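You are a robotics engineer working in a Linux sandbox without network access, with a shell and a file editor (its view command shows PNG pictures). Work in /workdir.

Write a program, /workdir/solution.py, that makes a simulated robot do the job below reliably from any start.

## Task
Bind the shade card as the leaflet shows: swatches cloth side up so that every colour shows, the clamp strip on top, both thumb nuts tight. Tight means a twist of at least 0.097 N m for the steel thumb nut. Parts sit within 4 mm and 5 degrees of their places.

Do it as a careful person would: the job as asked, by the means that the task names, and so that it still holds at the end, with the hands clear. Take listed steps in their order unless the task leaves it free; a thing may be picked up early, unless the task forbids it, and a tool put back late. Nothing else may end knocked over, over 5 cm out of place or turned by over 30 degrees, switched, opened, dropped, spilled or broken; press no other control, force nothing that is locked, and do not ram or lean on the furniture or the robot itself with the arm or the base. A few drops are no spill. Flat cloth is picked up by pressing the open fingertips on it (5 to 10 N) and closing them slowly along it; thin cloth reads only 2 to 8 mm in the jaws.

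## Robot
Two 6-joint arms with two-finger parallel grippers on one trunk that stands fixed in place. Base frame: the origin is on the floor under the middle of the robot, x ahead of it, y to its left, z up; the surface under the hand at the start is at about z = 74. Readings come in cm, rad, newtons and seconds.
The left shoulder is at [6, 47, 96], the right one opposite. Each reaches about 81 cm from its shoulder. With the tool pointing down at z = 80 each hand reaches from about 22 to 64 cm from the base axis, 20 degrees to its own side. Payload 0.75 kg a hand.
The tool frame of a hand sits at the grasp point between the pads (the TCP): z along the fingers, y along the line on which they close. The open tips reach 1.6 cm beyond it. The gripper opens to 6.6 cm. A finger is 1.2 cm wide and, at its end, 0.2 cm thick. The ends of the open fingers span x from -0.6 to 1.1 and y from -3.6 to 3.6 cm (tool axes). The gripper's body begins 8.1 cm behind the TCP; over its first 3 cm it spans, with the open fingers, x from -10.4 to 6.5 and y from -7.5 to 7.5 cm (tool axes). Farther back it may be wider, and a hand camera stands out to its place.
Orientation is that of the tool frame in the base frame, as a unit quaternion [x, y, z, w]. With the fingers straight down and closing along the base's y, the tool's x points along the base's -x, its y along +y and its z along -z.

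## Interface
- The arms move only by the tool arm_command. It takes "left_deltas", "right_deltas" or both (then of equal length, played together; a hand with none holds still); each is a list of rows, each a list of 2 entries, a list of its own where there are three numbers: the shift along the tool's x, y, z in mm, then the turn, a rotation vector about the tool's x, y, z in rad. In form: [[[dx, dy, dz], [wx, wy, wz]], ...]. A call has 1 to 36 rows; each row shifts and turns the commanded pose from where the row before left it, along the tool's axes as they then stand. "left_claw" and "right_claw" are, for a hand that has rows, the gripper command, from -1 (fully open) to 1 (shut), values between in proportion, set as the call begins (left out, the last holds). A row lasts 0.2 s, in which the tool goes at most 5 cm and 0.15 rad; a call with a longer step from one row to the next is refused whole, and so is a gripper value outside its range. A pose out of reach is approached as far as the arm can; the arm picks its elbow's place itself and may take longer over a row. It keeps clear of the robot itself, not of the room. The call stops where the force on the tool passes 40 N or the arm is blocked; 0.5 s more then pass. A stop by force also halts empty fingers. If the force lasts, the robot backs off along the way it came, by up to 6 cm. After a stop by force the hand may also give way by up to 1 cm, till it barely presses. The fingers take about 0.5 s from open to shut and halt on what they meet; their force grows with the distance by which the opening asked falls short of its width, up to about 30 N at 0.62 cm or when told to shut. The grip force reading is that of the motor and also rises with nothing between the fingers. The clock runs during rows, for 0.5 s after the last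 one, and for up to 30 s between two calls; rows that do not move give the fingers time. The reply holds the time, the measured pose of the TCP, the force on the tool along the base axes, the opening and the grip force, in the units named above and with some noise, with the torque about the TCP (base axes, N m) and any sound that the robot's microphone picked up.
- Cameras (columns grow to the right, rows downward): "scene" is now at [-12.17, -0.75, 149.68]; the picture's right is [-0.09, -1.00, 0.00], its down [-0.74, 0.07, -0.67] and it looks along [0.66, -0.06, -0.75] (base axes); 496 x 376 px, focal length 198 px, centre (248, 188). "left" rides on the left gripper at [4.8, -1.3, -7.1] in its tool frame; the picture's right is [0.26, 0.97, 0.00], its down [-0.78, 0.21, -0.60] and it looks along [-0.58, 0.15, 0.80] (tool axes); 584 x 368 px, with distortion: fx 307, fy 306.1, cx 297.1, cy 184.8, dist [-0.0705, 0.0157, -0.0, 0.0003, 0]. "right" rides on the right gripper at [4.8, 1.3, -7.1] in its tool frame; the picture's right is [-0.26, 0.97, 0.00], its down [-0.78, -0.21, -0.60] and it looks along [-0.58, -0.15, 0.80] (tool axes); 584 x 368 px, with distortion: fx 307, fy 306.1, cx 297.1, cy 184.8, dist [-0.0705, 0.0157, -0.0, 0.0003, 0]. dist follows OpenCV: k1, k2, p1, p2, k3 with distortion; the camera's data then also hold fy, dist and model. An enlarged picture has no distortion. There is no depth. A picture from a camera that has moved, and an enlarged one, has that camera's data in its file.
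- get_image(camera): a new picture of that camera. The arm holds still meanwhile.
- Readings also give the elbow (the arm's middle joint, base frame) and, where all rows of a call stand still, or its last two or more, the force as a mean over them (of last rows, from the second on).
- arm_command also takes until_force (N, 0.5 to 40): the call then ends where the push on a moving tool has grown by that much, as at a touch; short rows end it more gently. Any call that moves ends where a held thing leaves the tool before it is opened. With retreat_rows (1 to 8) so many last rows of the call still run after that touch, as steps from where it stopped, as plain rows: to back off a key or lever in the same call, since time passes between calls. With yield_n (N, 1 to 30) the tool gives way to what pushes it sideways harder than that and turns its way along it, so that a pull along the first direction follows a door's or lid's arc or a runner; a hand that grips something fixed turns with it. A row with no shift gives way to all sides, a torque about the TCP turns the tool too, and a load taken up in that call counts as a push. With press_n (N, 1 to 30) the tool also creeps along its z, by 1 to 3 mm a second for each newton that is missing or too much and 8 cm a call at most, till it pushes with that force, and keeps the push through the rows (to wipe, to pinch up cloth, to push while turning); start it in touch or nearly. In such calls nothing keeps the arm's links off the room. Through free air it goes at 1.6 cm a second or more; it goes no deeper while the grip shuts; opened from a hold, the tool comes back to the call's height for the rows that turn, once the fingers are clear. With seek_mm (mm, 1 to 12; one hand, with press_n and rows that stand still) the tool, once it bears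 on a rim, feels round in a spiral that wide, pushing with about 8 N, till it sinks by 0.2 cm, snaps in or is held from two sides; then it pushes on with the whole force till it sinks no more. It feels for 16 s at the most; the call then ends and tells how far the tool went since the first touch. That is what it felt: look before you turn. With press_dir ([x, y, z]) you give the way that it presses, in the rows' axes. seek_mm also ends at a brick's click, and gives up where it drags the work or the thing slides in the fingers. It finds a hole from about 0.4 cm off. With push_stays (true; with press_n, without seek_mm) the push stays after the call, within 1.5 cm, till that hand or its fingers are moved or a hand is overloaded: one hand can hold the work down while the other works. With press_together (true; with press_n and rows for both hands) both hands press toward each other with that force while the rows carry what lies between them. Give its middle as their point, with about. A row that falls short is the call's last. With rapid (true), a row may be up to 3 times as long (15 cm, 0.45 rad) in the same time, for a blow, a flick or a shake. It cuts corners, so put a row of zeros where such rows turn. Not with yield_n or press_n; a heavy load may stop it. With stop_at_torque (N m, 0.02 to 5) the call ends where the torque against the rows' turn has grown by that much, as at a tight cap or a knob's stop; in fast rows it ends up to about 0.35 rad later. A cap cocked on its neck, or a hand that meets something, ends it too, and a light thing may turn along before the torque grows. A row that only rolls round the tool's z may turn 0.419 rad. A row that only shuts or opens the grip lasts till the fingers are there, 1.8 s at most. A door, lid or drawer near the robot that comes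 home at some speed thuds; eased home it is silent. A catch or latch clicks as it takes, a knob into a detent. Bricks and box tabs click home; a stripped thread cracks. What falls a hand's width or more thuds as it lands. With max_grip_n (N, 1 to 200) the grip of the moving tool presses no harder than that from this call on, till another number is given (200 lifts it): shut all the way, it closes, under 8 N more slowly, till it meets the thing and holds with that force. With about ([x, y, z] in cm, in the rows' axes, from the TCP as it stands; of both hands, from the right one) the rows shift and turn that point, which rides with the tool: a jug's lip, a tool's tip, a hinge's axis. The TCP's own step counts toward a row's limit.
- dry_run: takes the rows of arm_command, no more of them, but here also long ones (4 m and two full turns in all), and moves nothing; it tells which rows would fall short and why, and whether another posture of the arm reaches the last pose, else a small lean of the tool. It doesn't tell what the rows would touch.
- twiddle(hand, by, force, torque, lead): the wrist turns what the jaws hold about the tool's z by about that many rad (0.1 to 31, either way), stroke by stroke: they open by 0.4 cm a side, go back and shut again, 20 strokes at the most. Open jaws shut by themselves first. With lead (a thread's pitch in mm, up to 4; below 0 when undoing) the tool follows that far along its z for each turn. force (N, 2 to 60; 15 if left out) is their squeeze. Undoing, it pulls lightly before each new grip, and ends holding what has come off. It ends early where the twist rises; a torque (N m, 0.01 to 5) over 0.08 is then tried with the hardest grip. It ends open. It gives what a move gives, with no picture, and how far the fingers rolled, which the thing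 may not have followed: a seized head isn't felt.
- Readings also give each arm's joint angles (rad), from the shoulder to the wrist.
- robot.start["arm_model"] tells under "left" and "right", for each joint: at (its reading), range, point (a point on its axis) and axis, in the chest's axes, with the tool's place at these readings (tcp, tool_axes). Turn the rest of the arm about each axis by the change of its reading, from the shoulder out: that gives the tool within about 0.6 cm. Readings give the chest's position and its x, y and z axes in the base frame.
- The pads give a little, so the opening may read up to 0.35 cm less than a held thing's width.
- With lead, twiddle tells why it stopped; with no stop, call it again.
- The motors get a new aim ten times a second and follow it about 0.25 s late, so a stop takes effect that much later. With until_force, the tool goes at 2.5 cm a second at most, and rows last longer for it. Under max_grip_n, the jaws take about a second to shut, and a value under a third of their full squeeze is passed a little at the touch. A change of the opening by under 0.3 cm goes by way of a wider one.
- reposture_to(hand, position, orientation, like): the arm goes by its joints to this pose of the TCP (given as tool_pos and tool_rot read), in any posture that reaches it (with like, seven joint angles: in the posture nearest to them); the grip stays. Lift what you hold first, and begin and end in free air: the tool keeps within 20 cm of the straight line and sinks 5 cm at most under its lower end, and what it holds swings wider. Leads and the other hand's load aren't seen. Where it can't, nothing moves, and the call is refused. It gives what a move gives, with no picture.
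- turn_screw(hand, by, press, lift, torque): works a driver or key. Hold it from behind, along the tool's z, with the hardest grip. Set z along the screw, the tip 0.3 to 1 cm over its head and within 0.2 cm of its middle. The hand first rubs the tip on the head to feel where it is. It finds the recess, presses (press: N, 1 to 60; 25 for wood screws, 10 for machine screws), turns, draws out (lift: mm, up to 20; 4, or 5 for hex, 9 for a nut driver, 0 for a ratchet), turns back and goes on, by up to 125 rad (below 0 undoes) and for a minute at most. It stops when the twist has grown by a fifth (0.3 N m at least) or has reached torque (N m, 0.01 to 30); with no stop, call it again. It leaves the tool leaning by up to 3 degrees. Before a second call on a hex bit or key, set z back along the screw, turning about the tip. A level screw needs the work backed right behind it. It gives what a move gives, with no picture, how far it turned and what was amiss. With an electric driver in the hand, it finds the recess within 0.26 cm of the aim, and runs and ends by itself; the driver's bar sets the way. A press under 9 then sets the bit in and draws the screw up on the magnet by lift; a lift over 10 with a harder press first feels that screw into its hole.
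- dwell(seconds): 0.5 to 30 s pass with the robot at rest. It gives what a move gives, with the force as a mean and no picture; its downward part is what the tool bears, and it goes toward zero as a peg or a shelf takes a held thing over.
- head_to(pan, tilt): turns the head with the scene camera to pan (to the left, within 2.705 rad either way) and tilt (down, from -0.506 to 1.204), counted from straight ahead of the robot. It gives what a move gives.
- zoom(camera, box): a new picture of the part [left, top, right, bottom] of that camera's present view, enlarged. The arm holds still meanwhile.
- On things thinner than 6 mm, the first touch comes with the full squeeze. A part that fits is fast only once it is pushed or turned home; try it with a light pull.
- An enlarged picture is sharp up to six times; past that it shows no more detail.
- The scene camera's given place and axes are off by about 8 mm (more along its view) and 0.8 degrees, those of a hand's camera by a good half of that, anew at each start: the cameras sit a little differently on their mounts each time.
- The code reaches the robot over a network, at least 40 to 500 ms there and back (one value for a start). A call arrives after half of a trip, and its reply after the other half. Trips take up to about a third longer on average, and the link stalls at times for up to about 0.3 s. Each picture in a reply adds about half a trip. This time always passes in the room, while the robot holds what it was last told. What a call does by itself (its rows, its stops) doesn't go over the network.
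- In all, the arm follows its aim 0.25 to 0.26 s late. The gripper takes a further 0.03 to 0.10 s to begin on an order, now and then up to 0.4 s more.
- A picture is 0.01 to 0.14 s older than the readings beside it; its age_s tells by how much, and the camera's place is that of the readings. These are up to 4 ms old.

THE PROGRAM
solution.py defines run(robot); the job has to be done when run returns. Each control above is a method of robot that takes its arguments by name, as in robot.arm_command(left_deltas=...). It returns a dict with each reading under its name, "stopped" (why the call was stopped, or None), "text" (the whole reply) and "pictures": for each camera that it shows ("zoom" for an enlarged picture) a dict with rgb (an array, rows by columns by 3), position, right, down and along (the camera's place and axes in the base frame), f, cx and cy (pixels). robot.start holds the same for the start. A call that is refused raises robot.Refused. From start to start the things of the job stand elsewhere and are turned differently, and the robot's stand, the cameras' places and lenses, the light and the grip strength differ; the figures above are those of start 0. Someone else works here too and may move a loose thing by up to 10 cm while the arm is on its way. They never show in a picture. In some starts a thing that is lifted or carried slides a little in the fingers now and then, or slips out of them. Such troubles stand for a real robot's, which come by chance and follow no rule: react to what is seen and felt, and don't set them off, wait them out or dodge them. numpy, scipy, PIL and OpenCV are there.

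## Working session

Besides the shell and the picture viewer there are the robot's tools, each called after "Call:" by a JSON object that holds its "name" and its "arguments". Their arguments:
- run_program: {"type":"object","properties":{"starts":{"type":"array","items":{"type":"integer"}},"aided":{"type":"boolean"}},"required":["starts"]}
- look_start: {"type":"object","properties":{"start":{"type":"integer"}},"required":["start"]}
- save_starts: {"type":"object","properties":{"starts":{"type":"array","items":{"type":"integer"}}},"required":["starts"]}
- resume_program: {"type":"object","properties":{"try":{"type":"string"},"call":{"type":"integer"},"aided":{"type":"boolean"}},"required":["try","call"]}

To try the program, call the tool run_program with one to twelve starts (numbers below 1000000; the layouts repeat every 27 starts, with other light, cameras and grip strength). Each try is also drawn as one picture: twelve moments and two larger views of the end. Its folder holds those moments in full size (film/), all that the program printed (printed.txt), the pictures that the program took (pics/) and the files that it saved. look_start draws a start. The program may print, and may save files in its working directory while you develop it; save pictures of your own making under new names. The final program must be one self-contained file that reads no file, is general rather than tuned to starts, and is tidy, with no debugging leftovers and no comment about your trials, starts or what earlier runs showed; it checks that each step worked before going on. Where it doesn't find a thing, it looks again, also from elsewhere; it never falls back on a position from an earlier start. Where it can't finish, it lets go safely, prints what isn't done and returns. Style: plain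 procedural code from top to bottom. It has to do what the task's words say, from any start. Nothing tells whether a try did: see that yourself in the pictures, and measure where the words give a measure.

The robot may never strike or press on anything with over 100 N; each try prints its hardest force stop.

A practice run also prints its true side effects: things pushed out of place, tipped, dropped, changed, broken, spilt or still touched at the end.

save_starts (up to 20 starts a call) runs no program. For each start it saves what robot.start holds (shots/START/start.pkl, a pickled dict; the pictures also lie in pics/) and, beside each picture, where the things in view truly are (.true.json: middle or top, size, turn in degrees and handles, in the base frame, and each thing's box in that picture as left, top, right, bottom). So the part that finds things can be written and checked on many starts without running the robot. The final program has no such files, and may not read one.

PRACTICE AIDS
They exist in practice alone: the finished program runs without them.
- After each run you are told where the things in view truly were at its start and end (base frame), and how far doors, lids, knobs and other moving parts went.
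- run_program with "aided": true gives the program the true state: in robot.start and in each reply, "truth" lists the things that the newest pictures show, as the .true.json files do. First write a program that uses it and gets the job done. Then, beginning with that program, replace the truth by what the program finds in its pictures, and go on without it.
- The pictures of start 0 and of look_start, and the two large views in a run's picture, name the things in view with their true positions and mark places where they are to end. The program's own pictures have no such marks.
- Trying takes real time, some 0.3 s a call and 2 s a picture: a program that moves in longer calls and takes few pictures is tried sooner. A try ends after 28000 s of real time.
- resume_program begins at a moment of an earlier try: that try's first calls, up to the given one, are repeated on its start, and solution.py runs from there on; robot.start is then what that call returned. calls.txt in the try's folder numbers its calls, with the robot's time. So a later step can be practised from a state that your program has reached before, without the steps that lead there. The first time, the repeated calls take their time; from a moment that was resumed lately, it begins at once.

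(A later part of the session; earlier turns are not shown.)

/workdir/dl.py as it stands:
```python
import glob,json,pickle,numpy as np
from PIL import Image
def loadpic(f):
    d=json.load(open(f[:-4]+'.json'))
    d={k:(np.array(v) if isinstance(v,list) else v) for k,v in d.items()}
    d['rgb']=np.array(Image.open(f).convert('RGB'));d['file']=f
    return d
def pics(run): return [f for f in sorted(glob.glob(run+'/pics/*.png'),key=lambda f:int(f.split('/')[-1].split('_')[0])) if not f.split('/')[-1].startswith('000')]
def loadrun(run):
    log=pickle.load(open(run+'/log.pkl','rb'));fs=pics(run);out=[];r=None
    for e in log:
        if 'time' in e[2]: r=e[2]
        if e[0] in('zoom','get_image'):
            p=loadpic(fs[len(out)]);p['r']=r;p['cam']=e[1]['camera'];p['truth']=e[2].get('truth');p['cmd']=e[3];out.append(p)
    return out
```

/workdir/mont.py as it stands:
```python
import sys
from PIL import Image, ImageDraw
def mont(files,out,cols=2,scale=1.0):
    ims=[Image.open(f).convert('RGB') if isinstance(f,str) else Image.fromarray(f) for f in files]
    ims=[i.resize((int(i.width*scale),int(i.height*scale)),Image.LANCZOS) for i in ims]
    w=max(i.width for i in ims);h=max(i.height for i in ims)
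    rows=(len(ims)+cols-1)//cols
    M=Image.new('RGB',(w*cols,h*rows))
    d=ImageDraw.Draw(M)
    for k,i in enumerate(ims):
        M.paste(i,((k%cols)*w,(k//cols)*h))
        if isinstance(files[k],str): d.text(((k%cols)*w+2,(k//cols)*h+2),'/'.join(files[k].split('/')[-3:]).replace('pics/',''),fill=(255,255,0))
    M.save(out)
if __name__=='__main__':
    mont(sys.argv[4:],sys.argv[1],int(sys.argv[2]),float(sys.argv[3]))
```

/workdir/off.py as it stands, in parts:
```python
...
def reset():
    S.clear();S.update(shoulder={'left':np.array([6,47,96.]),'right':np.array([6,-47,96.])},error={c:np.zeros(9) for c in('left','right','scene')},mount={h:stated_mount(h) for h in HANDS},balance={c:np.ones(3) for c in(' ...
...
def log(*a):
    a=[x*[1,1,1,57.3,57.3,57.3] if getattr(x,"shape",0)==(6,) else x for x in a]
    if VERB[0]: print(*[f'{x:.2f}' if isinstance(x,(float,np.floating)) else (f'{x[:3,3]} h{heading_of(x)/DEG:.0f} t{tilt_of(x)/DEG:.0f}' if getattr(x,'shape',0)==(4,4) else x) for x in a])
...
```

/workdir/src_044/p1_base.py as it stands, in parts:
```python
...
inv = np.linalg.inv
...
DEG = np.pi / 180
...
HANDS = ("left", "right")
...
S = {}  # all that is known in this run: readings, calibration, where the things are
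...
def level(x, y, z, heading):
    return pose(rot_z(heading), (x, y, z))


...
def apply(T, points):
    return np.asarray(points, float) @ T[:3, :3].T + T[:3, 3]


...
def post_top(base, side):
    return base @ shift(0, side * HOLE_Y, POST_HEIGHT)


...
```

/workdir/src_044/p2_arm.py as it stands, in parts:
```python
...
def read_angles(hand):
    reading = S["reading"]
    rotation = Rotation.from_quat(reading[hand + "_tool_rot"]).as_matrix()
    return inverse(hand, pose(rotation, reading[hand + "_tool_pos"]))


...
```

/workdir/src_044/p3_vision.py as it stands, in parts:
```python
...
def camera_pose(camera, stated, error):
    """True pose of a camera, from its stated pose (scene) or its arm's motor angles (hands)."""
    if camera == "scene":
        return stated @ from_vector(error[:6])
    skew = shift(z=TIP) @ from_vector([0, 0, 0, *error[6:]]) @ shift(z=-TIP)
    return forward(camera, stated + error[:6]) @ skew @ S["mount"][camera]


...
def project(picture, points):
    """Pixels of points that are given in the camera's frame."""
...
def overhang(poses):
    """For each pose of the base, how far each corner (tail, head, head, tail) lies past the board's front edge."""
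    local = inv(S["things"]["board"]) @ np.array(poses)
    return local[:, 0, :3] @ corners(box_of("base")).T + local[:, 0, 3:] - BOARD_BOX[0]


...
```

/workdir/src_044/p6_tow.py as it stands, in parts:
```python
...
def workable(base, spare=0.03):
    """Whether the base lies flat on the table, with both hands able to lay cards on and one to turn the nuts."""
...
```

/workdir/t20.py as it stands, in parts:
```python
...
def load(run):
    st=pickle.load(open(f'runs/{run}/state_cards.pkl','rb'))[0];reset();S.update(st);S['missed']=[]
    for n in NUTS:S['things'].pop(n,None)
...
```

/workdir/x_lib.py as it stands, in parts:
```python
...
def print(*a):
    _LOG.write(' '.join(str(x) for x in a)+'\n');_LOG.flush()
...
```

```bash
cd /workdir; d=runs/045_start277; sed -n 55,115p $d/log.txt | cut -c1-150; sed -n 155,172p $d/log.txt | cut -c1-150; d=$d/pics; python mont.py m.png 3 0.8 $d/100_zoom.png $d/101_right.png $d/108_right.png $d/116_right.png $d/123_right.png $d/133_right.png $d/146_left.png $d/147_zoom.png $d/155_right.png $d/280_right.png $d/292_left.png $d/293_zoom.png; cat src/p6_tow.py | sed -n '/^def bring_base_near/,$p'; sed -n '/^def overhang/,/^def locate_tip/p' src/p3_vision.py
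```

```text
[46 112s] see_base left 0.85
[46 112s] base [30.21  8.79 76.4 ] h160.9 t0.0 err [-0.51 -0.06  0.    0.   -0.01  0.86]
[46 112s] push 0.31 left [48.49  9.32 77.16] h160.9 t162.0 26 of 26 [27.69  6.91 75.2 ] h92.5 t0.0
[50 134s] moved base [ 35.1  -10.    77.22] cmd- [ 0.17 -0.58  2.18] F [-0.9, 1.8, -0.9] w 0.36 0.00
[53 142s] base candidate [32.09 11.11 75.2 ] h96.2 t0.0 True 0.90 [ 0.1  -0.17  0.01  0.    0.01 -1.26]
[53 142s] base candidate [32.47 11.16 75.87] h96.1 t7.4 True 0.76 [ 0.39  0.32 -0.01 -0.   -0.01 -0.88]
[53 142s] see_base left 0.84
[53 142s] base [32.09 11.11 75.2 ] h94.9 t0.0 err [-0.3  -0.51  0.    0.    0.01 -0.08]
[53 142s] take blue 0.00 right [ 60.95 -21.42  77.41] h2.3 t152.0
[56 153s] see_card blue 0.94 1 [ 0.06  0.    0.08 -0.02 -0.58 -0.07]
[58 156s] see_card blue 1.00 1 [-0.02 -0.01  0.01  0.44 -0.01  0.04]
[63 163s] at grasp [ 0.19 -0.04 -0.04  0.03  0.32 -0.04]
[68 179s] in hand 0.98 [ 0.02  0.01 -0.07 -0.15  0.46 -0.2 ]
[68 179s] tips [0.57 0.74] [ 0.23  0.12  0.74 -0.   -0.01  1.67]
[73 187s] over [-0.17 -0.03  3.63  0.3   0.53 -0.02]
[74 190s] down 0 [-0.03  0.11 -0.11  0.24  0.22  0.04] 0.35
[75 193s] down 0 [ 0.17  0.22 -0.04  0.14 -0.09  0.27] 0.58
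[79 198s] tips [0.52 0.59] [ 0.22  0.1  -2.39  0.    0.    0.18]
[80 198s] see_card blue 1.00 1 [ 0.22  0.11 -0.03 -2.46  0.55  0.31]
[80 198s] laid [ 0.22  0.11 -0.03 -2.46  0.55  0.31]
[80 198s] push 0.00 right [40.43 -5.41 77.15] h96.6 t180.0 9 of 9 [31.06 11.37 75.2 ] h78.3 t0.0
[83 209s] moved base [34.04 -6.92 77.33] cmd- [-0.11  0.41  1.19] F [1.7, -1.6, -1.1] w 0.18 0.00
[86 213s] base candidate [31.27 12.07 75.2 ] h82.3 t0.0 True 0.41 [-0.27 -0.44 -0.    0.   -0.   -0.03]
[86 213s] base candidate [31.06 12.05 75.85] h82.3 t5.9 True 0.42 [-0.55 -0.59  0.01 -0.    0.01  0.11]
[86 213s] see_base right 0.26
[86 213s] base [31.27 12.07 75.2 ] h82.3 t0.0 err [-1.81 -0.35 -0.   -0.   -0.    0.29]
[91 224s] find_base 0.50 37.61 73.06
[91 224s] base [30.2  -3.19 75.2 ] h-95.5 t0.0 err [ -17.08   -1.41   -0.     -0.     -0.   -177.51]
[93 230s] base candidate [29.15 -5.38 75.21] h-97.5 t0.0 True 0.50 [-0.08  0.05  0.01 -0.    0.01 -0.52]
[93 230s] base candidate [29.26 -5.33 75.63] h-98.1 t5.6 True 0.72 [ 0.58 -0.1   0.01 -0.01  0.01  0.01]
[93 230s] see_base right 0.55
[93 230s] base [29.26 -5.33 75.63] h-98.1 t5.6 err [-19.33  -0.77   0.43  -1.6    8.61 179.7 ]
[93 230s] push 0.56 right [38.04 10.3  77.07] h-98.1 t148.0 6 of 6 [28.7  -5.31 75.2 ] h-86.6 t0.0
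[96 242s] moved base [34.08 12.06 77.36] cmd- [0.12 0.53 1.94] F [6.4, 7.5, 0.4] w 0.34 0.00
[99 248s] base candidate [29.25 -5.37 75.21] h-96.7 t0.0 True 0.56 [ 0.4   0.06  0.01 -0.    0.01 -0.05]
[99 248s] base candidate [28.89 -7.39 75.6 ] h-97.3 t5.4 True 0.62 [ 0.52  0.07 -0.    0.   -0.    0.06]
[99 248s] see_base right 0.46
[99 248s] base [28.89 -7.39 75.6 ] h-97.3 t5.4 err [ -21.45   -0.49    0.4     1.45   -8.34 -179.12]
[99 248s] lead 0.00 right [30.67 -7.45 78.08] h-97.3 t174.6 4 of 4 [29.01 -8.26 75.57] h-96.8 t3.8
[102 259s] moved base [30.34 -7.34 78.05] cmd- [0.33 0.51 1.25] F [-0.4, 0.7, -1.2] w 0.00 19.50
[107 269s] base candidate [29.24 -5.48 75.21] h-96.7 t0.0 True 0.53 [ 0.22  0.04  0.01 -0.    0.01 -0.08]
[107 269s] base candidate [28.9  -7.25 75.58] h-97.3 t5.6 True 0.54 [ 0.65  0.07  0.   -0.    0.    0.03]
[107 269s] see_base right 0.46
[107 269s] base [29.24 -5.48 75.21] h-96.8 t0.0 err [ -19.51   -0.58    0.01    0.01    0.01 -178.77]
[107 269s] take red 0.00 left [58.06 18.11 77.41] h2.4 t152.0
[110 280s] see_card red 1.00 1 [ 0.05 -0.    0.08  0.52 -0.07 -0.04]
[112 283s] see_card red 0.95 1 [ 0.04  0.04 -0.1  -0.3   0.1  -0.01]
[114 286s] at grasp [-0.01 -0.06  0.09 -0.1  -0.14 -0.24]
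[119 302s] in hand 0.98 [-0.1  -0.01  0.05  0.58 -0.93 -0.08]
[119 302s] tips [0.34 0.34] [-1.54  0.53  3.85  0.01 -0.01 -0.32]
[119 302s] put down red 0.72 left [58.1  18.11 77.62] h2.6 t152.1 [59.08 18.15 76.7 ] h2.4 t0.0
[126 331s] base candidate [29.21 -5.49 75.21] h-96.8 t0.0 True 0.53 [ 0.22  0.06  0.01 -0.    0.01 -0.02]
[126 331s] see_base right 0.46
[126 331s] base [29.21 -5.49 75.21] h-96.8 t0.0 err [ -19.52   -0.55    0.01    0.03    0.01 -178.81]
[126 331s] take red 0.00 left [58.06 18.11 77.41] h2.4 t152.0
[129 342s] see_card red 1.00 1 [-0.07  0.05  0.09  0.46 -0.22 -0.27]
[131 344s] see_card red 0.99 1 [ 0.04  0.01 -0.09  0.12 -0.18  0.09]
[135 350s] at grasp [-0.07 -0.07  0.03  0.2   0.02  0.19]
[140 366s] in hand 0.97 [-0.09 -0.01  0.    0.29 -0.59 -0.13]
[140 366s] tips [0.36 0.34] [-1.61  0.43  3.82  0.01 -0.02 -0.04]
[140 366s] put down red 0.72 left [58.02 18.11 77.65] h2.1 t152.0 [59.08 18.15 76.7 ] h2.4 t0.0
[223 622s] put down red 0.71 left [58.13 18.12 77.62] h2.3 t151.9 [59.08 18.15 76.7 ] h2.4 t0.0
[230 652s] base candidate [29.23 -5.36 75.21] h-96.8 t0.0 True 0.51 [ 0.38  0.07  0.01 -0.    0.01  0.02]
[230 652s] base candidate [28.9  -7.28 75.58] h-97.3 t5.6 True 0.60 [ 0.61  0.07  0.01 -0.    0.01  0.03]
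[230 652s] see_base right 0.42
[230 652s] base [28.9  -7.28 75.58] h-97.3 t5.6 err [ -21.34   -0.49    0.38    1.53   -8.63 -179.12]
[230 652s] lead 0.00 right [30.54 -7.38 78.05] h-57.4 t174.4 4 of 4 [29.01 -8.26 75.56] h-96.9 t3.9
[233 661s] moved base [30.32 -7.29 78.05] cmd- [0.22 0.54 1.22] F [0.4, -1.7, 0.2] w 0.00 19.00
[238 670s] base candidate [29.21 -5.44 75.21] h-96.6 t0.0 True 0.51 [ 0.21  0.04  0.01 -0.    0.01 -0.09]
[238 670s] base candidate [28.87 -7.25 75.59] h-97.3 t5.5 True 0.56 [ 0.62  0.07  0.01 -0.    0.01  0.03]
[238 670s] see_base right 0.44
[238 670s] base [29.21 -5.44 75.21] h-96.7 t0.0 err [ -19.47   -0.54    0.01    0.      0.01 -178.74]
[238 670s] take red 0.00 left [58.06 18.11 77.41] h2.4 t152.0
[241 681s] see_card red 1.00 1 [ 0.07 -0.18  0.07  0.51 -0.03 -0.88]
[243 684s] see_card red 0.99 1 [ 0.05 -0.   -0.1   0.22 -0.39  0.18]
[245 687s] at grasp [ 0.01  0.09  0.01 -0.07 -0.26  0.08]
[250 702s] in hand 1.00 [-0.21 -0.01  0.06 -0.41 -0.69 -0.94]
[250 702s] tips [0.53 0.38] [-0.89 -0.31 -1.16  0.01 -0.    0.34]
[250 702s] put down red 0.72 left [58.08 18.12 77.7 ] h2.3 t152.3 [59.08 18.15 76.7 ] h2.4 t0.0
def bring_base_near():
    """The upright hand does not reach far over the board, so the base is moved onto the table before it."""
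    for _ in range(20):
        base, hand = S["things"]["base"], S["base seen by"]
        if workable(base) and hand:
            return
        pushing, sweep, option = (False, [], None) if workable(base) else plan_base_move(base)
        if option is None and hand:
            break
        if option is None or option[1] != hand:
            if not clear_nuts_off(sweep):
                see_base(option[1] if option else nearest_hand(base[:3, 3]))
        elif not clear_nuts_off(sweep):
            log("push" if pushing else "lead", *option[:3], len(option[4]), "of", len(sweep), option[4][-1])  #D
            move_base(pushing, hand, *option[3:])
            see_base(hand)
    give_up("the base cannot be brought within reach")

def overhang(poses):
    """For each pose of the base, how far each corner (tail, head, head, tail) lies past the board's front edge."""
    local = inv(S["things"]["board"]) @ np.array(poses)
    return local[:, 0, :3] @ corners(box_of("base")).T + local[:, 0, 3:] - BOARD_BOX[0]


def resting_poses(T):
    """How the base can rest about where T is: on the board, on the table, or tipped over the board's front edge."""
    flat = level(*T[:2, 3], BOARD_Z + THICK["base"], heading_of(T))
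    over, edge = overhang([flat])[0], S["things"]["board"] @ shift(BOARD_BOX[0])
    tip = pose(rot_y(np.arcsin((BOARD_Z - TABLE_Z) / min(over.min(), -BASE_HALF))), (0, 0, 0))
    return ([flat] * int(over.mean() > -1.5) + [shift(z=TABLE_Z - BOARD_Z) @ flat] * int(over.max() < 1.5)
            + [edge @ tip @ inv(edge) @ flat] * int(over.mean() < 1.5 and over.max() > -1))


def chroma(picture):
    """The picture without its brightness: the grey base stands out in it, but its lettering and its shadow do not."""
    log = np.log(picture["soft"] * S["balance"][picture["camera"]] + 25)
    return dict(picture, soft=(200 * (log - log.mean(2, keepdims=True))).astype(np.float32))


def base_outline(picture, T):
    """The edges of the base against the ground: the lower ones on those sides whose wall shows."""
    edges = edges_of("base")
    eye = apply(inv(T), picture["pose"][:3, 3])
    edges[:, 2] = np.where(((eye - edges[:, :3]) * edges[:, 6:]).sum(1) > 0, 0.1 - THICK["base"], -0.1)
    return edges


def match_threads(picture, T, radius):
    """Shift the bare base to where its two bright threads show. Returns their contrast and the pose."""
    view = top_view([picture], T @ shift(z=POST_HEIGHT - 0.5), grown((0, 0, -HOLE_Y, HOLE_Y), radius + 0.5), 12)
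    pale = (0.9 * view["rgb"].min(-1)).clip(0, 255).astype(np.uint8)
    bright = cv2.GaussianBlur(np.log((pale + 10.0) / (cv2.medianBlur(pale, 19) + 10.0)).clip(0, 0.7), (0, 0), 2)
    bright *= cv2.erode(view["seen"].astype(np.uint8), np.ones((5, 5)))
    apart = int(24 * HOLE_Y)
    both = np.sqrt(bright[apart:] * bright[:-apart])
    at = np.unravel_index(both.argmax(), both.shape)
    return both[at], T @ shift(view["x"][at], view["y"][at] + HOLE_Y)


def fit_outline(picture, T, slack):
    return refine(chroma(picture), base_outline(picture, T), T, [1, 1, 0.02, 0.001, 0.001, 0.2], slack)[:2]


def locate_base(picture, near, radius, turn):
    """The pose of the base, within radius and turn of a pose, and the share of its outline that agrees."""
    found, top = [], shift(z=stack_height())
    for T in resting_poses(match_near(picture, "base", near @ shift(z=-0.4), radius, turn)[1]):
        T = match_near(picture, "base", T, 1.5, 4 * DEG)[1]
        rough = fit_outline(picture, T, 1)[0]
        if S["stack"]:
            score, T = match_near(picture, S["stack"][-1], rough @ top, 1, 0)
            plain = score > 0.3
        else:
            contrast, T = match_threads(picture, T, 2)
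            plain = contrast > 0.12
        T = T @ inv(top) if plain else rough
        outline, agreement = fit_outline(picture, T, 0.7)
        agreement *= 1 if plain else 0.33  # something may be lying on it
        log("base candidate", T, plain, agreement, to_vector(inv(T) @ outline))  #D
        found.append((pose(outline[:3, :3], T[:3, 3]), agreement - 0.3 * norm((outline - T)[:2, 3])))
    return max(found, key=lambda fit: fit[1])


def locate_tip(picture, top, radius):
```

View /workdir/m.png

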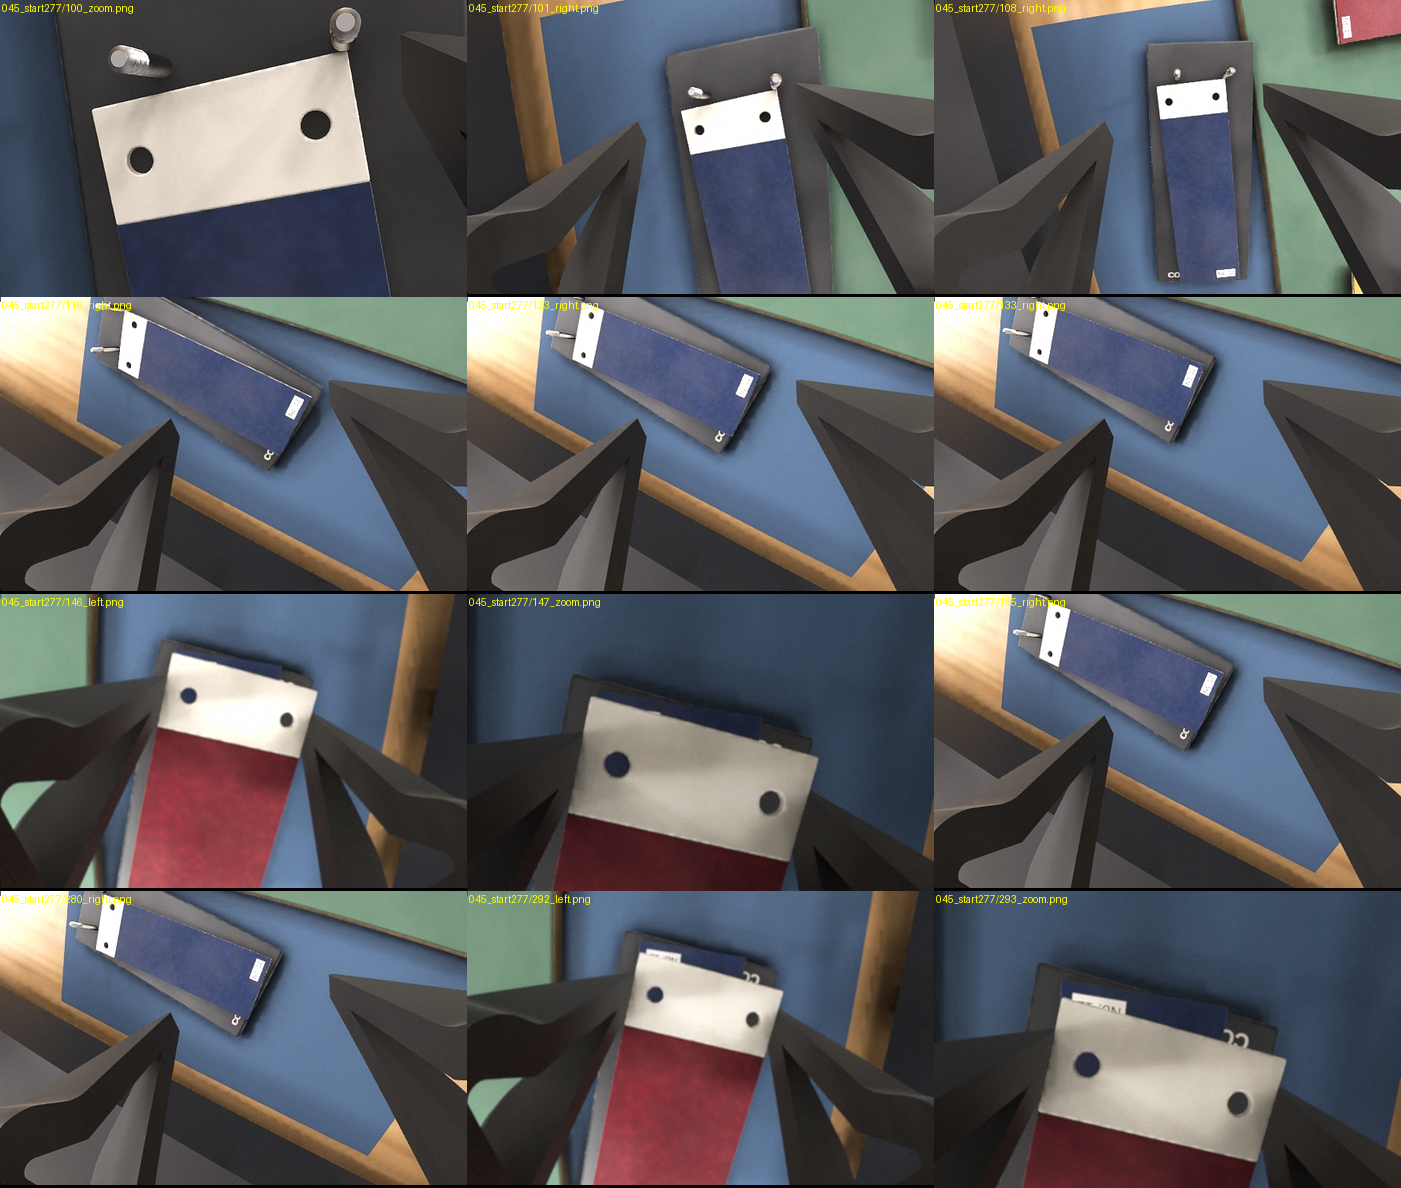

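```bash
cd /workdir; ls *.py | tr '\n' ' '; echo; grep -l "log.pkl" *.py | tr '\n' ' '; echo; sed -n '1,68p' src/p3_vision.py; ls -d runs/*/log.pkl | sed 's/runs.//; s/_start.*//' | uniq -c | tr '\n' ' '; nproc; uptime; python - <<'E'
import pickle
c=pickle.load(open('/workdir/runs/045_start277/log.pkl','rb'))
for i,(k,a,e,_) in enumerate(c[:90],1):
    for t in e.get('truth') or []:
        if t['name'].endswith('base') and i>50: print(i,k,t['centre'],t['yaw'])
E
```

```text
armerr.py armfit.py build.py cols.py ctl.py dev.py dl.py e.py e1.py e2.py e3.py e4.py e5.py e6.py e7.py ed.py ev.py f1.py f2.py f3.py f4.py final_032.py final_036.py final_044.py fing.py fric.py fric2.py g1.py g2.py h1.py h2.py h3.py h4.py h5.py k1.py k2.py k3.py mont.py names.py off.py p3_bak.py q1.py q2.py sm.py solution.py st.py t1.py t10.py t11.py t12.py t13.py t14.py t15.py t16.py t17.py t18.py t19.py t2.py t20.py t21.py t22.py t23.py t24.py t25.py t26.py t27.py t28.py t29.py t3.py t30.py t31.py t4.py t5.py t6.py t7.py t8.py t9.py tl.py tow_only.py v0.py vw.py x_lib.py 
ctl.py dev.py dl.py fric.py k1.py k2.py off.py q1.py q2.py t28.py t31.py x_lib.py 
# ---------------------------------------------------------------- cameras

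def stated_mount(hand):
    s = SIDE[hand]
    axes = [[-s * 0.2563, -0.7756, -0.5768], [0.9666, -s * 0.2056, -s * 0.153], [0, -0.5967, 0.8025]]
    return pose(Rotation.from_matrix(axes).as_matrix(), (4.8, s * 1.277, -7.14))


def camera_pose(camera, stated, error):
    """True pose of a camera, from its stated pose (scene) or its arm's motor angles (hands)."""
    if camera == "scene":
        return stated @ from_vector(error[:6])
    skew = shift(z=TIP) @ from_vector([0, 0, 0, *error[6:]]) @ shift(z=-TIP)
    return forward(camera, stated + error[:6]) @ skew @ S["mount"][camera]


def prepare(picture, camera):
    picture = dict(picture, camera=camera)
    axes = np.array([picture["right"], picture["down"], picture["along"]]).T
    picture["stated"] = pose(Rotation.from_matrix(axes).as_matrix(), picture["position"])
    picture["soft"] = cv2.GaussianBlur(picture["rgb"].astype(np.float32), (0, 0), 0.8)
    if camera != "scene":
        picture["stated"] = inverse(camera, picture["stated"] @ inv(stated_mount(camera)))
        picture["opening"] = opening(camera)
    return place_camera(picture)


def place_camera(picture):
    """Give a picture its true camera pose, and mark what the fingers hide in it."""
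    camera = picture["camera"]
    picture["pose"] = camera_pose(camera, picture["stated"], S["error"][camera])
    picture["free"] = np.ones(picture["rgb"].shape[:2], np.float32)
    if camera != "scene":
        picture["tool"] = true_pose(camera, picture["stated"])
        for side in (-1, 1):
            finger = np.array([(0.81, 0, TIP), (0.81, 0.2, TIP), (-0.18, 0, TIP), (-3.7, 1, -8), (-3.7, 6, -8),
                               (1.95, 2.7, -4), (1.95, 0.5, -4)])
            hide(picture, apply(picture["tool"], (finger + (0, picture["opening"] / 2, 0)) * (1, side, 1)))
    picture["free"][:3] = picture["free"][-3:] = picture["free"][:, :3] = picture["free"][:, -3:] = 0
    return picture


def hide(picture, points):
    outline = cv2.convexHull(np.clip(pixels(picture, points), -5000, 5000).round().astype(np.int32))
    cv2.fillConvexPoly(picture["free"], outline, 0)
    cv2.polylines(picture["free"], [outline], True, 0, 7)


def project(picture, points):
    """Pixels of points that are given in the camera's frame."""
    ray = points[..., :2] / np.maximum(points[..., 2:], 0.5)
    if picture.get("dist") is not None:
        r2 = np.minimum((ray ** 2).sum(-1, keepdims=True), 2)
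        ray = ray * (1 + picture["dist"][0] * r2 + picture["dist"][1] * r2 ** 2)
    return ray * (picture["f"], picture.get("fy", picture["f"])) + (picture["cx"] - 0.5, picture["cy"] - 0.5)


def pixels(picture, points):
    return project(picture, apply(inv(picture["pose"]), points))


def sample(image, at):
    at = np.asarray(at, np.float32)
    if at.ndim == 2:
        return sample(image, at[None])[0]
    return cv2.remap(image, at[..., 0], at[..., 1], cv2.INTER_LINEAR)


      2 005       4 006       1 007       1 008       3 009       4 010       1 011       1 012       1 013       1 014       1 015       1 016       1 017       4 018       4 019       4 020       4 021       1 022       1 023       1 024       4 025       8 026       1 027      12 028      12 029       8 030      10 031      10 034       4 035       4 037       6 040      10 041      12 042      12 043       2 045 2
 11:22:29 up 21:14,  0 users,  load average: 0.21, 0.10, 0.08
51 arm_command [32.3, 2.9, 76.8] 5.0
52 arm_command [32.3, 2.9, 76.8] 5.0
53 get_image [32.3, 2.9, 76.8] 5.0
54 arm_command [32.3, 2.9, 76.8] 5.0
55 arm_command [32.3, 2.9, 76.8] 5.0
56 get_image [32.3, 2.9, 76.8] 5.0
57 arm_command [32.3, 2.9, 76.8] 5.0
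58 get_image [32.3, 2.9, 76.8] 5.0
59 arm_command [32.3, 2.9, 76.8] 5.0
60 arm_command [32.3, 2.9, 76.8] 5.0
61 arm_command [32.3, 2.9, 76.8] 5.0
62 arm_command [32.3, 2.9, 76.8] 5.0
63 arm_command [32.3, 2.9, 76.8] 5.0
64 arm_command [32.3, 2.9, 76.8] 4.0
65 arm_command [32.2, 2.9, 76.8] 4.0
66 arm_command [32.2, 2.9, 76.8] 4.0
67 get_image [32.2, 2.9, 76.8] 4.0
68 zoom [32.2, 2.9, 76.8] 4.0
69 arm_command [32.2, 4.0, 76.8] 3.0
70 arm_command [32.2, 4.3, 76.8] 3.0
71 arm_command [32.2, 4.4, 76.8] 3.0
72 arm_command [32.2, 4.5, 76.8] 3.0
73 arm_command [32.1, 4.5, 76.8] 3.0
74 arm_command [32.1, 4.7, 76.8] 2.0
75 arm_command [32.0, 4.9, 76.7] 2.0
76 arm_command [32.0, 5.0, 76.7] 2.0
77 arm_command [32.0, 5.0, 76.7] 2.0
78 arm_command [32.0, 5.0, 76.7] 2.0
79 zoom [32.0, 5.0, 76.7] 2.0
80 get_image [32.0, 5.0, 76.7] 2.0
81 arm_command [32.0, 5.0, 76.7] 2.0
82 arm_command [32.0, 5.0, 76.7] 2.0
83 arm_command [30.1, 5.5, 76.7] -8.0
84 arm_command [30.0, 5.5, 76.7] -8.0
85 arm_command [30.0, 5.5, 76.7] -8.0
86 get_image [30.0, 5.5, 76.7] -8.0
87 arm_command [30.0, 5.5, 76.7] -8.0
88 arm_command [30.0, 5.5, 76.7] -8.0
89 zoom [30.0, 5.5, 76.7] -8.0
90 zoom [30.0, 5.5, 76.7] -8.0
```

```bash
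cd /workdir; python mont.py m.png 2 1.1 runs/045_start277/pics/086_right.png runs/045_start277/pics/087_zoom.png runs/044_start274/pics/320_zoom.png runs/044_start277/pics/270_zoom.png; grep -h -B2 "\] laid" runs/0[2-4]*/log.txt | grep tips | python -c "
import sys,re
n=0
for l in sys.stdin:
    v=[float(x) for x in re.findall(r'-?\d+\.\d*',l.split('tips')[1])]
    n+=1
    if abs(v[4])>0.6 or min(v[:2])<0.25: print(l.strip())
print(n)"
```

```text
[220 489s] tips [0.52 0.52] [ 0.13 -0.19 -1.05  0.    0.    0.05]
[79 198s] tips [0.52 0.59] [ 0.22  0.1  -2.39  0.    0.    0.18]
459
```

View /workdir/m.png

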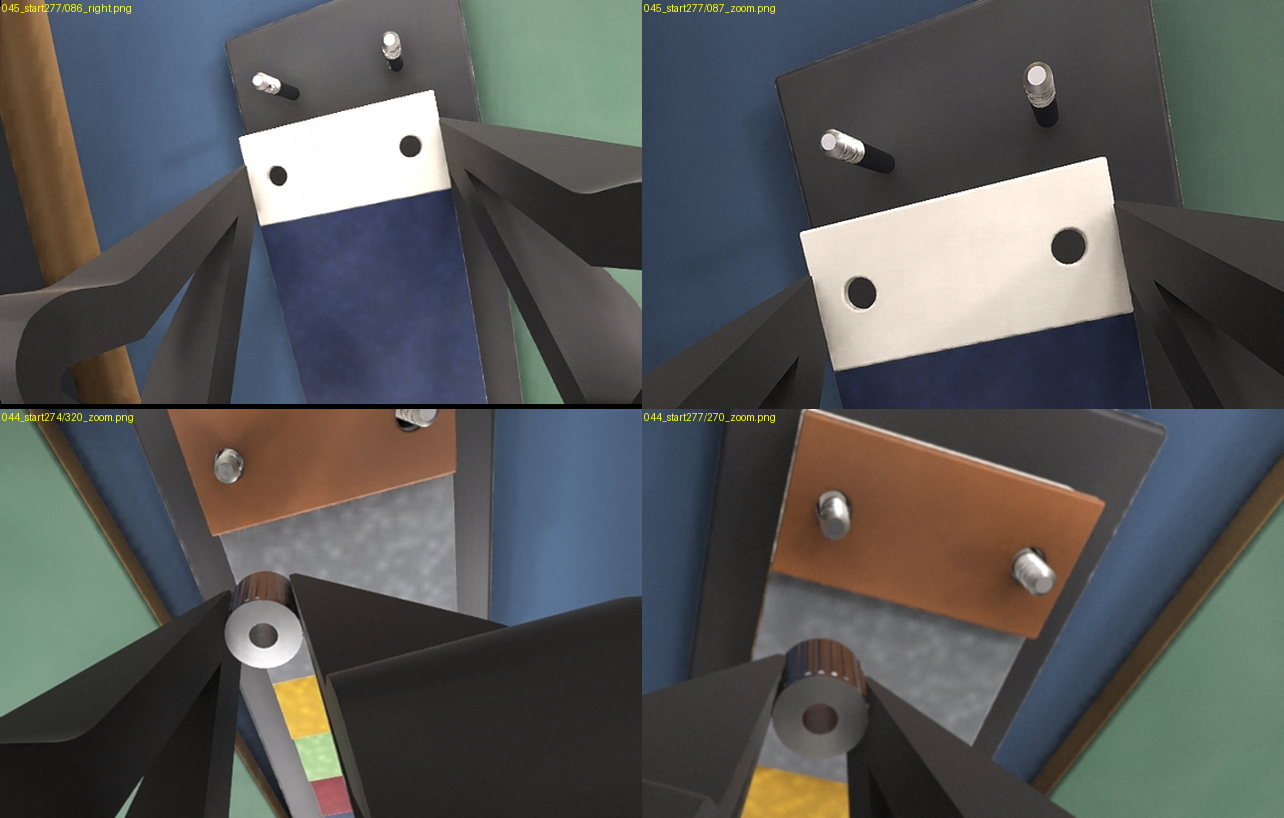

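```bash
cd /workdir; cat off.py | head -40; sed -n '1,/^def bring_base_near/p' src/p6_tow.py | grep -v '#D$'; grep -n -A4 "^def true_pose" src/p2_arm.py
```

```text
import glob,sys
for f in sorted(glob.glob('/workdir/src/p[0-9]*.py')): exec(compile(open(f).read(),f,'exec'))
from dl import loadpic,loadrun,pics
from mont import mont
import pickle,time
np.set_printoptions(precision=2,suppress=True,linewidth=170)
def reset():
    S.clear();S.update(shoulder={'left':np.array([6,47,96.]),'right':np.array([6,-47,96.])},error={c:np.zeros(9) for c in('left','right','scene')},mount={h:stated_mount(h) for h in HANDS},balance={c:np.ones(3) for c in('left','right','scene')},stack=[],landmarks={},sightings=[])
def prep(p):
    S['reading']=p['r'];return prepare(p,p['cam'])
def draw(p,T,E,im=None,col=(255,0,255),z=1):
    if im is None: im=cv2.resize(p['rgb'],None,fx=z,fy=z,interpolation=cv2.INTER_CUBIC)
    for u in (pixels(p,apply(T,E[:,:3]))+.5)*z-.5:
        if abs(u).max()<5000: cv2.circle(im,(int(round(u[0])),int(round(u[1]))),1,col,-1)
    return im
VERB=[0]
def log(*a):
    a=[x*[1,1,1,57.3,57.3,57.3] if getattr(x,"shape",0)==(6,) else x for x in a]
    if VERB[0]: print(*[f'{x:.2f}' if isinstance(x,(float,np.floating)) else (f'{x[:3,3]} h{heading_of(x)/DEG:.0f} t{tilt_of(x)/DEG:.0f}' if getattr(x,'shape',0)==(4,4) else x) for x in a])
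def check(*a): log(*a)
def run_pics(run):
    """pictures of a dev run, each with the state at that time"""
    L=pickle.load(open(run+'/log.pkl','rb'));fs=pics(run);E=[(i+1,e) for i,e in enumerate(L) if e[0] in('zoom','get_image')];out={}
    for f,(i,e) in zip(fs[len(fs)-len(E):],E):
        p=loadpic(f);p.update(cam=e[1]['camera'],S=e[2]['S'],truth=e[2].get('truth'));out[i]=p
    return out
def at(p):
    reset();S.update(tight=set(),rests=[],clutter=np.zeros((120,72),bool));S.update(pickle.loads(p['S']));return prepare(p,p['cam'])
# ---------------------------------------------------------------- bringing the base within reach

def card_grasp(name, lean, depth=0.5):
    """The tool's pose in a card's frame: beside its holes, with the fingertips reaching that far below it."""
    return shift(z=0.5 * abs(np.sin(lean)) - THICK[name] - depth) @ leaning(lean) @ shift(-0.3, 0, -TIP)


def laying_room(hand, base, grasp):
    return joint_room(hand, [base @ shift(x, 0, z) @ grasp for x, z in ((-4, 6), (0, 6), (0, 1))])[-1]


def upright_over(hand, point):
    """The upright tool with its fingertips at a point and its roll joint in the middle of its range."""
    return level(*point, outward(hand, point) + np.pi) @ shift(z=TIP) @ leaning(0)


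def nut_hand(base, spare=0.03):
    """The hand that is nearer to the posts, if it stands upright over both; or None."""
    hand = nearest_hand(base[:3, 3])
    over = [upright_over(hand, post_top(base, side)[:3, 3] + (0, 0, 4)) for side in (-1, 1)]
    return hand if joint_room(hand, over)[-1] > spare else None


def workable(base, spare=0.03):
    """Whether the base lies flat on the table, with both hands able to lay cards on and one to turn the nuts."""
    outline, nearest = apply(base, corners(box_of("base"))), PLATFORM_X + 1 + 25 * spare
    if (tilt_of(base) > 2.5 * DEG or base[2, 3] > TABLE_Z + THICK["base"] + 0.6
            or inside(S["things"]["board"], grown(BOARD_BOX, -1), outline).any()
            or base[0, 3] < nearest + 8.3 or outline[:, 0].min() < nearest):
        return False
    room = min(laying_room(hand, base, card_grasp("red", 22 * DEG)) for hand in HANDS)
    return (room > spare or "strip" in S["stack"]) and nut_hand(base, spare) is not None


def swing(T, pivot, angle):
    """Poses of the base as it turns about a point of its middle line."""
    count = int(abs(angle) * 20) + 1
    return [T @ level(pivot, 0, 0, angle * (i + 1) / count) @ shift(-pivot) for i in range(count)]


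def draw_along(T, side, length):
    """Poses of the base as it runs straight, along the line from the middle of its tail edge to one post."""
    way = np.array([-BASE_TAIL, side * HOLE_Y, 0]) / np.hypot(BASE_TAIL, HOLE_Y)
    return [T @ shift(*way * part) for part in np.linspace(0, length, int(np.ceil(abs(length))) + 1)[1:]]


def push_route(base):
    """Poses of the base as its tail is pushed off the board's front edge; none while its head is on the board."""
    over = overhang([base])[0]
    if over[[1, 2]].max() > 0 or over[[0, 3]].max() < -0.5:
        return []
    heading = heading_of(inv(S["things"]["board"]) @ base)
    route = swing(base, BASE_HEAD, np.sign(heading) * 85 * DEG - heading)
    return route[:1 + (overhang(route).max(1) > -0.5).sum()]


def gaps(route, points):
    """For each pose of the base, the distance of each point from its outline."""
    back = inv(np.array(route))
    x, y = (back[:, i, :2] @ points[:, :2].T + back[:, i, 3:] for i in (0, 1))
    return np.maximum.reduce([BASE_TAIL - x, x - BASE_HEAD, abs(y) - BASE_HALF])


def manoeuvres(start, side):
    """Ways to lead the base by one post to a place before the robot: cost, swing, straight run, swing, way back."""
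    drawbar = np.array([-BASE_TAIL, side * HOLE_Y])
    tail, heading = apply(start, (BASE_TAIL, 0, 0))[:2], heading_of(start) + np.arctan2(drawbar[1], drawbar[0])
    for goal in [np.array([x, y]) for x in (28, 29, 30) for y in (*np.arange(-20.5, -8), 7, 9, 11, 13)]:
        post = goal - (side * HOLE_Y * np.sign(goal[1]), 0)
        for first in np.arange(-60, 61, 4) * DEG:
            ahead, aside = (post - tail) @ rot_z(heading + first)[:2, :2]
            for left in np.array([-1, 1]) * np.sqrt(max(drawbar @ drawbar - aside ** 2, 0)):
                length, last = ahead - left, np.arctan2(aside, left)
                cost = 20 * (abs(first) + abs(last)) + abs(length) + abs(abs(goal[1]) - 10.5) + 10 * (goal[1] > 0)
                if left:
                    yield cost + 2 * (goal[1] < -13), first, length, last, (goal[1] + 10.5) * (goal[1] < -13)


def hazards(route, side):
    """What speaks against a route: climbing back onto the board, nearing the robot, stretching the arm."""
    over, places = overhang(route) + 0.5, np.array(route) @ (0, side * HOLE_Y, 0, 1)
    reach = np.min([norm(places[:, :2] - S["shoulder"][hand][:2], axis=1) for hand in HANDS], axis=0)
    front = apply(S["things"]["board"], (BOARD_BOX[0], 0, 0))[0]
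    return (3 * (over.clip(0) * (np.minimum.accumulate(over) < 0)).sum()
            + 2 * ((PLATFORM_X + 2.7 - front - over).clip(0) ** 2).sum() + ((reach - 70.5).clip(0) ** 2).sum())


def lead_route(base, side):
    """Poses of the base as it is led by one post, like a trailer on its tail edge; from afar it may back up first.

    The route keeps off the cards, and off the nuts where it can. Returns its cost and its poses.
    """
    start = level(*base[:2, 3], TABLE_Z + THICK["base"], heading_of(base))
    cards = np.vstack([apply(T, np.vstack([edges_of(name)[::2, :3], corners(box_of(name))]))
                       for name, T in S["things"].items() if name in ORDER] + [np.zeros((0, 3))])
    nuts = np.reshape([T[:3, 3] for name, T in S["things"].items() if name in NUTS], (-1, 3))
    openings = [[start]] + [[start] + draw_along(start, side, -back) for back in (3, 6) if start[0, 3] > 56 + back]
    plans = [(cost + len(begun), begun, *moves) for begun in openings for cost, *moves in manoeuvres(begun[-1], side)]
    best = (np.inf, [])
    for cost, begun, first, length, last, back in sorted(plans, key=lambda plan: plan[0]):
        if cost > best[0]:
            break
        route = begun + swing(begun[-1], BASE_TAIL, first)
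        route += draw_along(route[-1], side, length)
        route += swing(route[-1], BASE_TAIL, last)
        route += draw_along(route[-1], side, back)
        whole = route + push_route(route[-1])
        cost += (len(whole) - len(route) + 12) * (len(whole) > len(route)) + hazards(whole, side)
        if cost < best[0] and workable(whole[-1], 0.08):
            cost += 4 * ((2.5 - gaps(whole, cards).min(1, initial=2.5)) ** 2).sum()
            cost += 15 * (gaps(whole, nuts).min(0) < NUT_R + 2).sum()
            best = min(best, (cost, route), key=lambda plan: plan[0])
    return best


def with_heights(base, route):
    """A level route made to start from the base's true pose, to step up before the board and down after it."""
    heights = [ground(apply(T, [(2, -4, 0), (2, 4, 0), (-8, 0, 0)])).max() + 0.3 - TABLE_Z for T in route]
    heights = [max(heights[i:i + 7]) for i in range(len(route))]
    heights = np.convolve(np.pad(heights, (3, 0), "edge"), np.ones(4) / 4, "valid")
    return [between(T @ inv(route[0]) @ base, shift(z=z) @ T, min(i / 10, 1))
            for i, (T, z) in enumerate(zip(route, heights))]


def post_to_hold(route, side):
    """The post on the given side, or the outer one if the base is to swing with its tail over the board's edge.

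    That edge turns it more than planned, which from the inner post would swing its far corner into the cards.
    """
    over = overhang(route)
    hanging = (over[:, [1, 2]].max(1) > 4) & (over[:, [0, 3]].max(1) < -5)
    turn = sum(heading_of(inv(A) @ B) for A, B, hangs in zip(route, route[1:], hanging) if hangs)
    return -np.sign(turn) if abs(turn) > 12 * DEG else side


def choose_hold(route, holds, width):
    """The hand and the hold with which the base can be taken farthest along a route, and that stretch of it."""
    options = []
    for hold in holds:
        for hand in HANDS:
            if joint_room(hand, [route[0] @ hold])[0] > 0:
                count = 3 * (joint_room(hand, [T @ hold for T in route[2:-1:3] + route[-1:]]) > 0.03).sum()
                cost = np.arccos(-hold[2, 2].clip(-1, 1)) + 0.2 * max(len(route) - count, 0)
                cost += 0.6 * (hand != S["base seen by"])
                if count:
                    options.append((cost, hand, route[0] @ hold, hold, route[:count]))
    return choose(options, width, ["base"])


def plan_base_move(base):
    """The next move: whether it is a push, the poses that the base is to sweep in all, and the hold or None."""
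    postures = [level(0, 0, 0, heading * DEG) @ leaning(lean * DEG)
                for lean in (-53, -49, -45, -41, -32, -18, 0, 18, 32)
                for heading in range(0, 360, 10 if lean < -40 else 20)]
    ways = sorted(((*lead_route(base, side), side) for side in (-1, 1)), key=lambda way: way[0])
    start = level(*base[:2, 3], BOARD_Z, heading_of(base))
    push = push_route(start)
    if push and (len(ways[0][1]) < 8 or len(push) < 8) and (tilt_of(base) > 2.5 * DEG or len(push) > 3):
        edge = -np.sign(base[1, 0]) * (BASE_HALF + 2)
        route = [start] + push + swing(push[-1], BASE_HEAD, 0.024 * edge)
        options = [choose_hold(route, [shift(BASE_TAIL + along, edge, 0.35) @ posture @ shift(-0.3, 0, -TIP)
                                       for posture in postures], 0) for along in (2.5, 5.5, 8)]
        return True, route, min(filter(None, options), key=lambda option: max(tightness(option[2], 0, ["base"]), 0.5),
                                default=None)
    best = (np.inf, [], None)
    for cost, way, side in ways:
        if cost < best[0]:
            stretch = 14 if base[0, 3] > 50 else 30
            route = with_heights(base, way if len(way) <= stretch + 8 else way[:stretch])
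            height = max(1.8, stack_height() + 1.45)
            grips = (post_to_hold(route, side), height, 0.5), (side, max(height, 2.5), 1.0)
            firm, farthest = ([shift(0, post * HOLE_Y, z) @ posture @ shift(-0.2, 0, -out) for posture in postures]
                              for post, z, out in grips)
            option = choose_hold(route, firm, 3) or choose_hold(route[:9], farthest, 3)
            if option:
                best = min(best, (cost + 10 * option[0], way + push_route(way[-1]), option), key=lambda b: b[0])
    return False, best[1], best[2]


def move_base(pushing, hand, hold, route):
    """Push the base with shut fingers, or lead it by a post."""
    width = 0.3 if pushing else 3
    stopped = travel(hand, route[0] @ hold @ shift(z=-3.5), width=width) or glide(hand, route[0] @ hold, step=0.8)
    if stopped or not (pushing or 0.1 < grip(hand, 0) < 1.7):
        S["missed"].append(route[0] @ hold)
    else:
        follow(hand, [T for A, B in zip(route, route[1:]) for T in straight(A @ hold, B @ hold, 0.8)])
        S["things"]["base"] = min(route[:len(route) - 3 * pushing], key=lambda T: norm((T @ hold - tool(hand))[:2, 3]))
    if not pushing:
        glide(hand, tool(hand), rest=0)
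        grip(hand, width)
    glide(hand, shift(z=2) @ tool(hand) @ shift(z=-2), rest=0)


def bring_base_near():
32:def true_pose(hand, q):
33-    return forward(hand, q + S["error"][hand][:6])
34-
35-
36-def joint_room(hand, path):
```

```bash
cd /workdir; cat > u1.py <<'E'
exec(open('off.py').read())
import re,json
R=[];B=[]
for run in sorted(glob.glob('runs/0[234]*_start*')):
    if run[5:8]<'028' or not glob.glob(run+'/log.pkl') or not glob.glob(run+'/pics/000_left.json'): continue
    L=pickle.load(open(run+'/log.pkl','rb'));txt=open(run+'/log.txt').read()
    W={h:loadpic(run+f'/pics/000_{h}.png') for h in HANDS}
    for m in re.finditer(r'\[(\d+) \d+s\] tips (.*)\n\S+ \S+ (\w+)',txt):
        k,a,e,_=L[int(m[1])-1]
        if 'S' not in e: continue
        reset();S.update(pickle.loads(e['S']));h=a['camera'];S['reading']=e
        cam=camera_pose(h,read_angles(h),S['error'][h]);b=S['things']['base']
        px=project(W[h],apply(inv(cam),np.array([post_top(b,s)[:3,3] for s in(-1,1)])))
        v=[float(x) for x in re.findall(r'-?\d+\.\d*',m[2])]
        R.append((px[:,1].min(),run[5:],m[1],h,len(S['stack']),m[3],v[:2],v[4],W[h]['f']))
    for m in re.finditer(r'\[(\d+) \d+s\] see_base (\w+) (\S+)\n.* base \[(.*?)\] h(\S+) t(\S+)',txt):
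        k,a,e,_=L[int(m[1])-1];reset();S.update(pickle.loads(e['S']))
        T=level(*map(float,m[4].split()),float(m[5])*DEG)
        t=[t for t in e.get('truth') or [] if t['name'].endswith('base')]
        if t and float(m[6])<1 and T[2,3]<75.5: B.append((overhang([T]).max(),t[0]['centre'][2],t[0]['tilt'],run[5:],m[1],bool(workable(T))))
print(len(R),len(B))
for r in sorted(R)[:26]: print('%.0f'%r[0],*r[1:])
for n in (4,5,6): print(n,np.percentile([r[0] for r in R if r[4]==n],[0,10,50,90]))
for b in sorted(B)[::-1][:22]: print('%.2f'%b[0],*b[1:])
print([ (round(b[0],2),b[1]) for b in B if b[1]>76.15])
E
python u1.py
```

```text
Traceback (most recent call last):
  File "/workdir/u1.py", line 12, in <module>
    cam=camera_pose(h,read_angles(h),S['error'][h]);b=S['things']['base']
                      ~~~~~~~~~~~^^^
  File "/workdir/src/p2_arm.py", line 46, in read_angles
    rotation = Rotation.from_quat(reading[hand + "_tool_rot"]).as_matrix()
                                  ~~~~~~~^^^^^^^^^^^^^^^^^^^^
KeyError: 'right_tool_rot'
```

```bash
cd /workdir; sed -i "s/h=a\['camera'\];S\['reading'\]=e/h=a['camera']/" u1.py; python u1.py
```

```text
938 153
-4 031_start205 240 right 6 gripped [0.38, 0.49] 0.0 307.0
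-0 030_start149 263 right 6 gripped [0.44, 0.69] -0.04 307.0
0 045_start274 231 right 6 gripped [0.23, 0.36] -0.57 307.0
0 030_start169 366 left 6 gripped [0.33, 0.48] 0.13 307.0
1 045_start274 314 right 6 gripped [0.23, 0.41] -0.23 307.0
1 031_start201 209 right 6 gripped [0.39, 0.5] -0.1 307.0
2 031_start202 325 left 6 gripped [0.43, 0.43] -0.01 307.0
2 045_start274 258 right 6 gripped [0.23, 0.34] 0.0 307.0
3 031_start149 232 right 6 gripped [0.41, 0.51] 0.03 307.0
3 034_start249 396 left 6 gripped [0.43, 0.46] -0.08 307.0
4 045_start274 287 right 6 gripped [0.24, 0.42] -0.63 307.0
5 029_start147 244 right 6 gripped [0.37, 0.49] -0.09 307.0
5 028_start118 240 right 6 gripped [0.23, 0.43] -0.08 307.0
7 034_start231 256 right 6 gripped [0.45, 0.6] 0.04 307.0
8 028_start119 205 right 6 gripped [0.45, 0.55] -0.0 307.0
8 028_start124 243 right 6 gripped [0.51, 0.58] -0.0 307.0
9 045_start274 241 right 6 gripped [0.24, 0.37] -0.06 307.0
11 035_start231 242 right 6 gripped [0.49, 0.61] 0.04 307.0
12 034_start233 259 right 6 gripped [0.51, 0.43] 0.04 307.0
13 029_start154 224 right 6 gripped [0.49, 0.63] 0.03 307.0
13 037_start235 108 left 2 over [0.79, 0.91] 0.05 307.0
13 034_start221 223 right 6 gripped [0.44, 0.48] 0.08 307.0
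13 030_start155 341 left 6 gripped [0.48, 0.76] 0.05 307.0
14 028_start129 357 right 6 gripped [0.48, 0.54] -0.04 307.0
14 035_start231 144 left 2 over [0.8, 0.9] -0.04 307.0
15 030_start155 325 left 6 gripped [0.49, 0.66] -0.01 307.0
4 [ 16.45  36.1   61.16 132.33]
5 [ 30.19  44.34  63.48 129.69]
6 [-3.76  7.64 41.37 65.79]
0.87 76.8 8 045_start277 53 True
0.22 76.1 0 028_start126 61 True
0.16 76.1 0 035_start219 66 True
0.15 76.1 0 028_start112 98 True
0.11 76.1 0 028_start132 229 True
0.09 76.1 0 028_start132 260 True
0.08 76.1 0 043_start126 64 True
0.08 76.1 0 028_start132 306 True
0.07 76.1 0 028_start132 276 True
0.07 76.1 0 028_start132 291 True
0.06 76.1 0 028_start132 244 True
0.04 76.1 0 043_start152 54 True
0.03 76.1 0 028_start112 66 True
0.03 76.1 0 028_start112 81 True
0.02 76.1 0 031_start112 66 True
0.02 76.1 0 034_start233 54 True
0.02 76.1 0 030_start152 54 True
-0.02 76.1 0 043_start112 66 True
-0.03 76.1 0 034_start223 53 True
-0.04 76.1 0 030_start142 53 True
-0.05 76.1 0 045_start274 66 True
-0.05 76.1 0 030_start175 44 False
[(np.float64(0.87), 76.8), (np.float64(-0.4), 76.7)]
```

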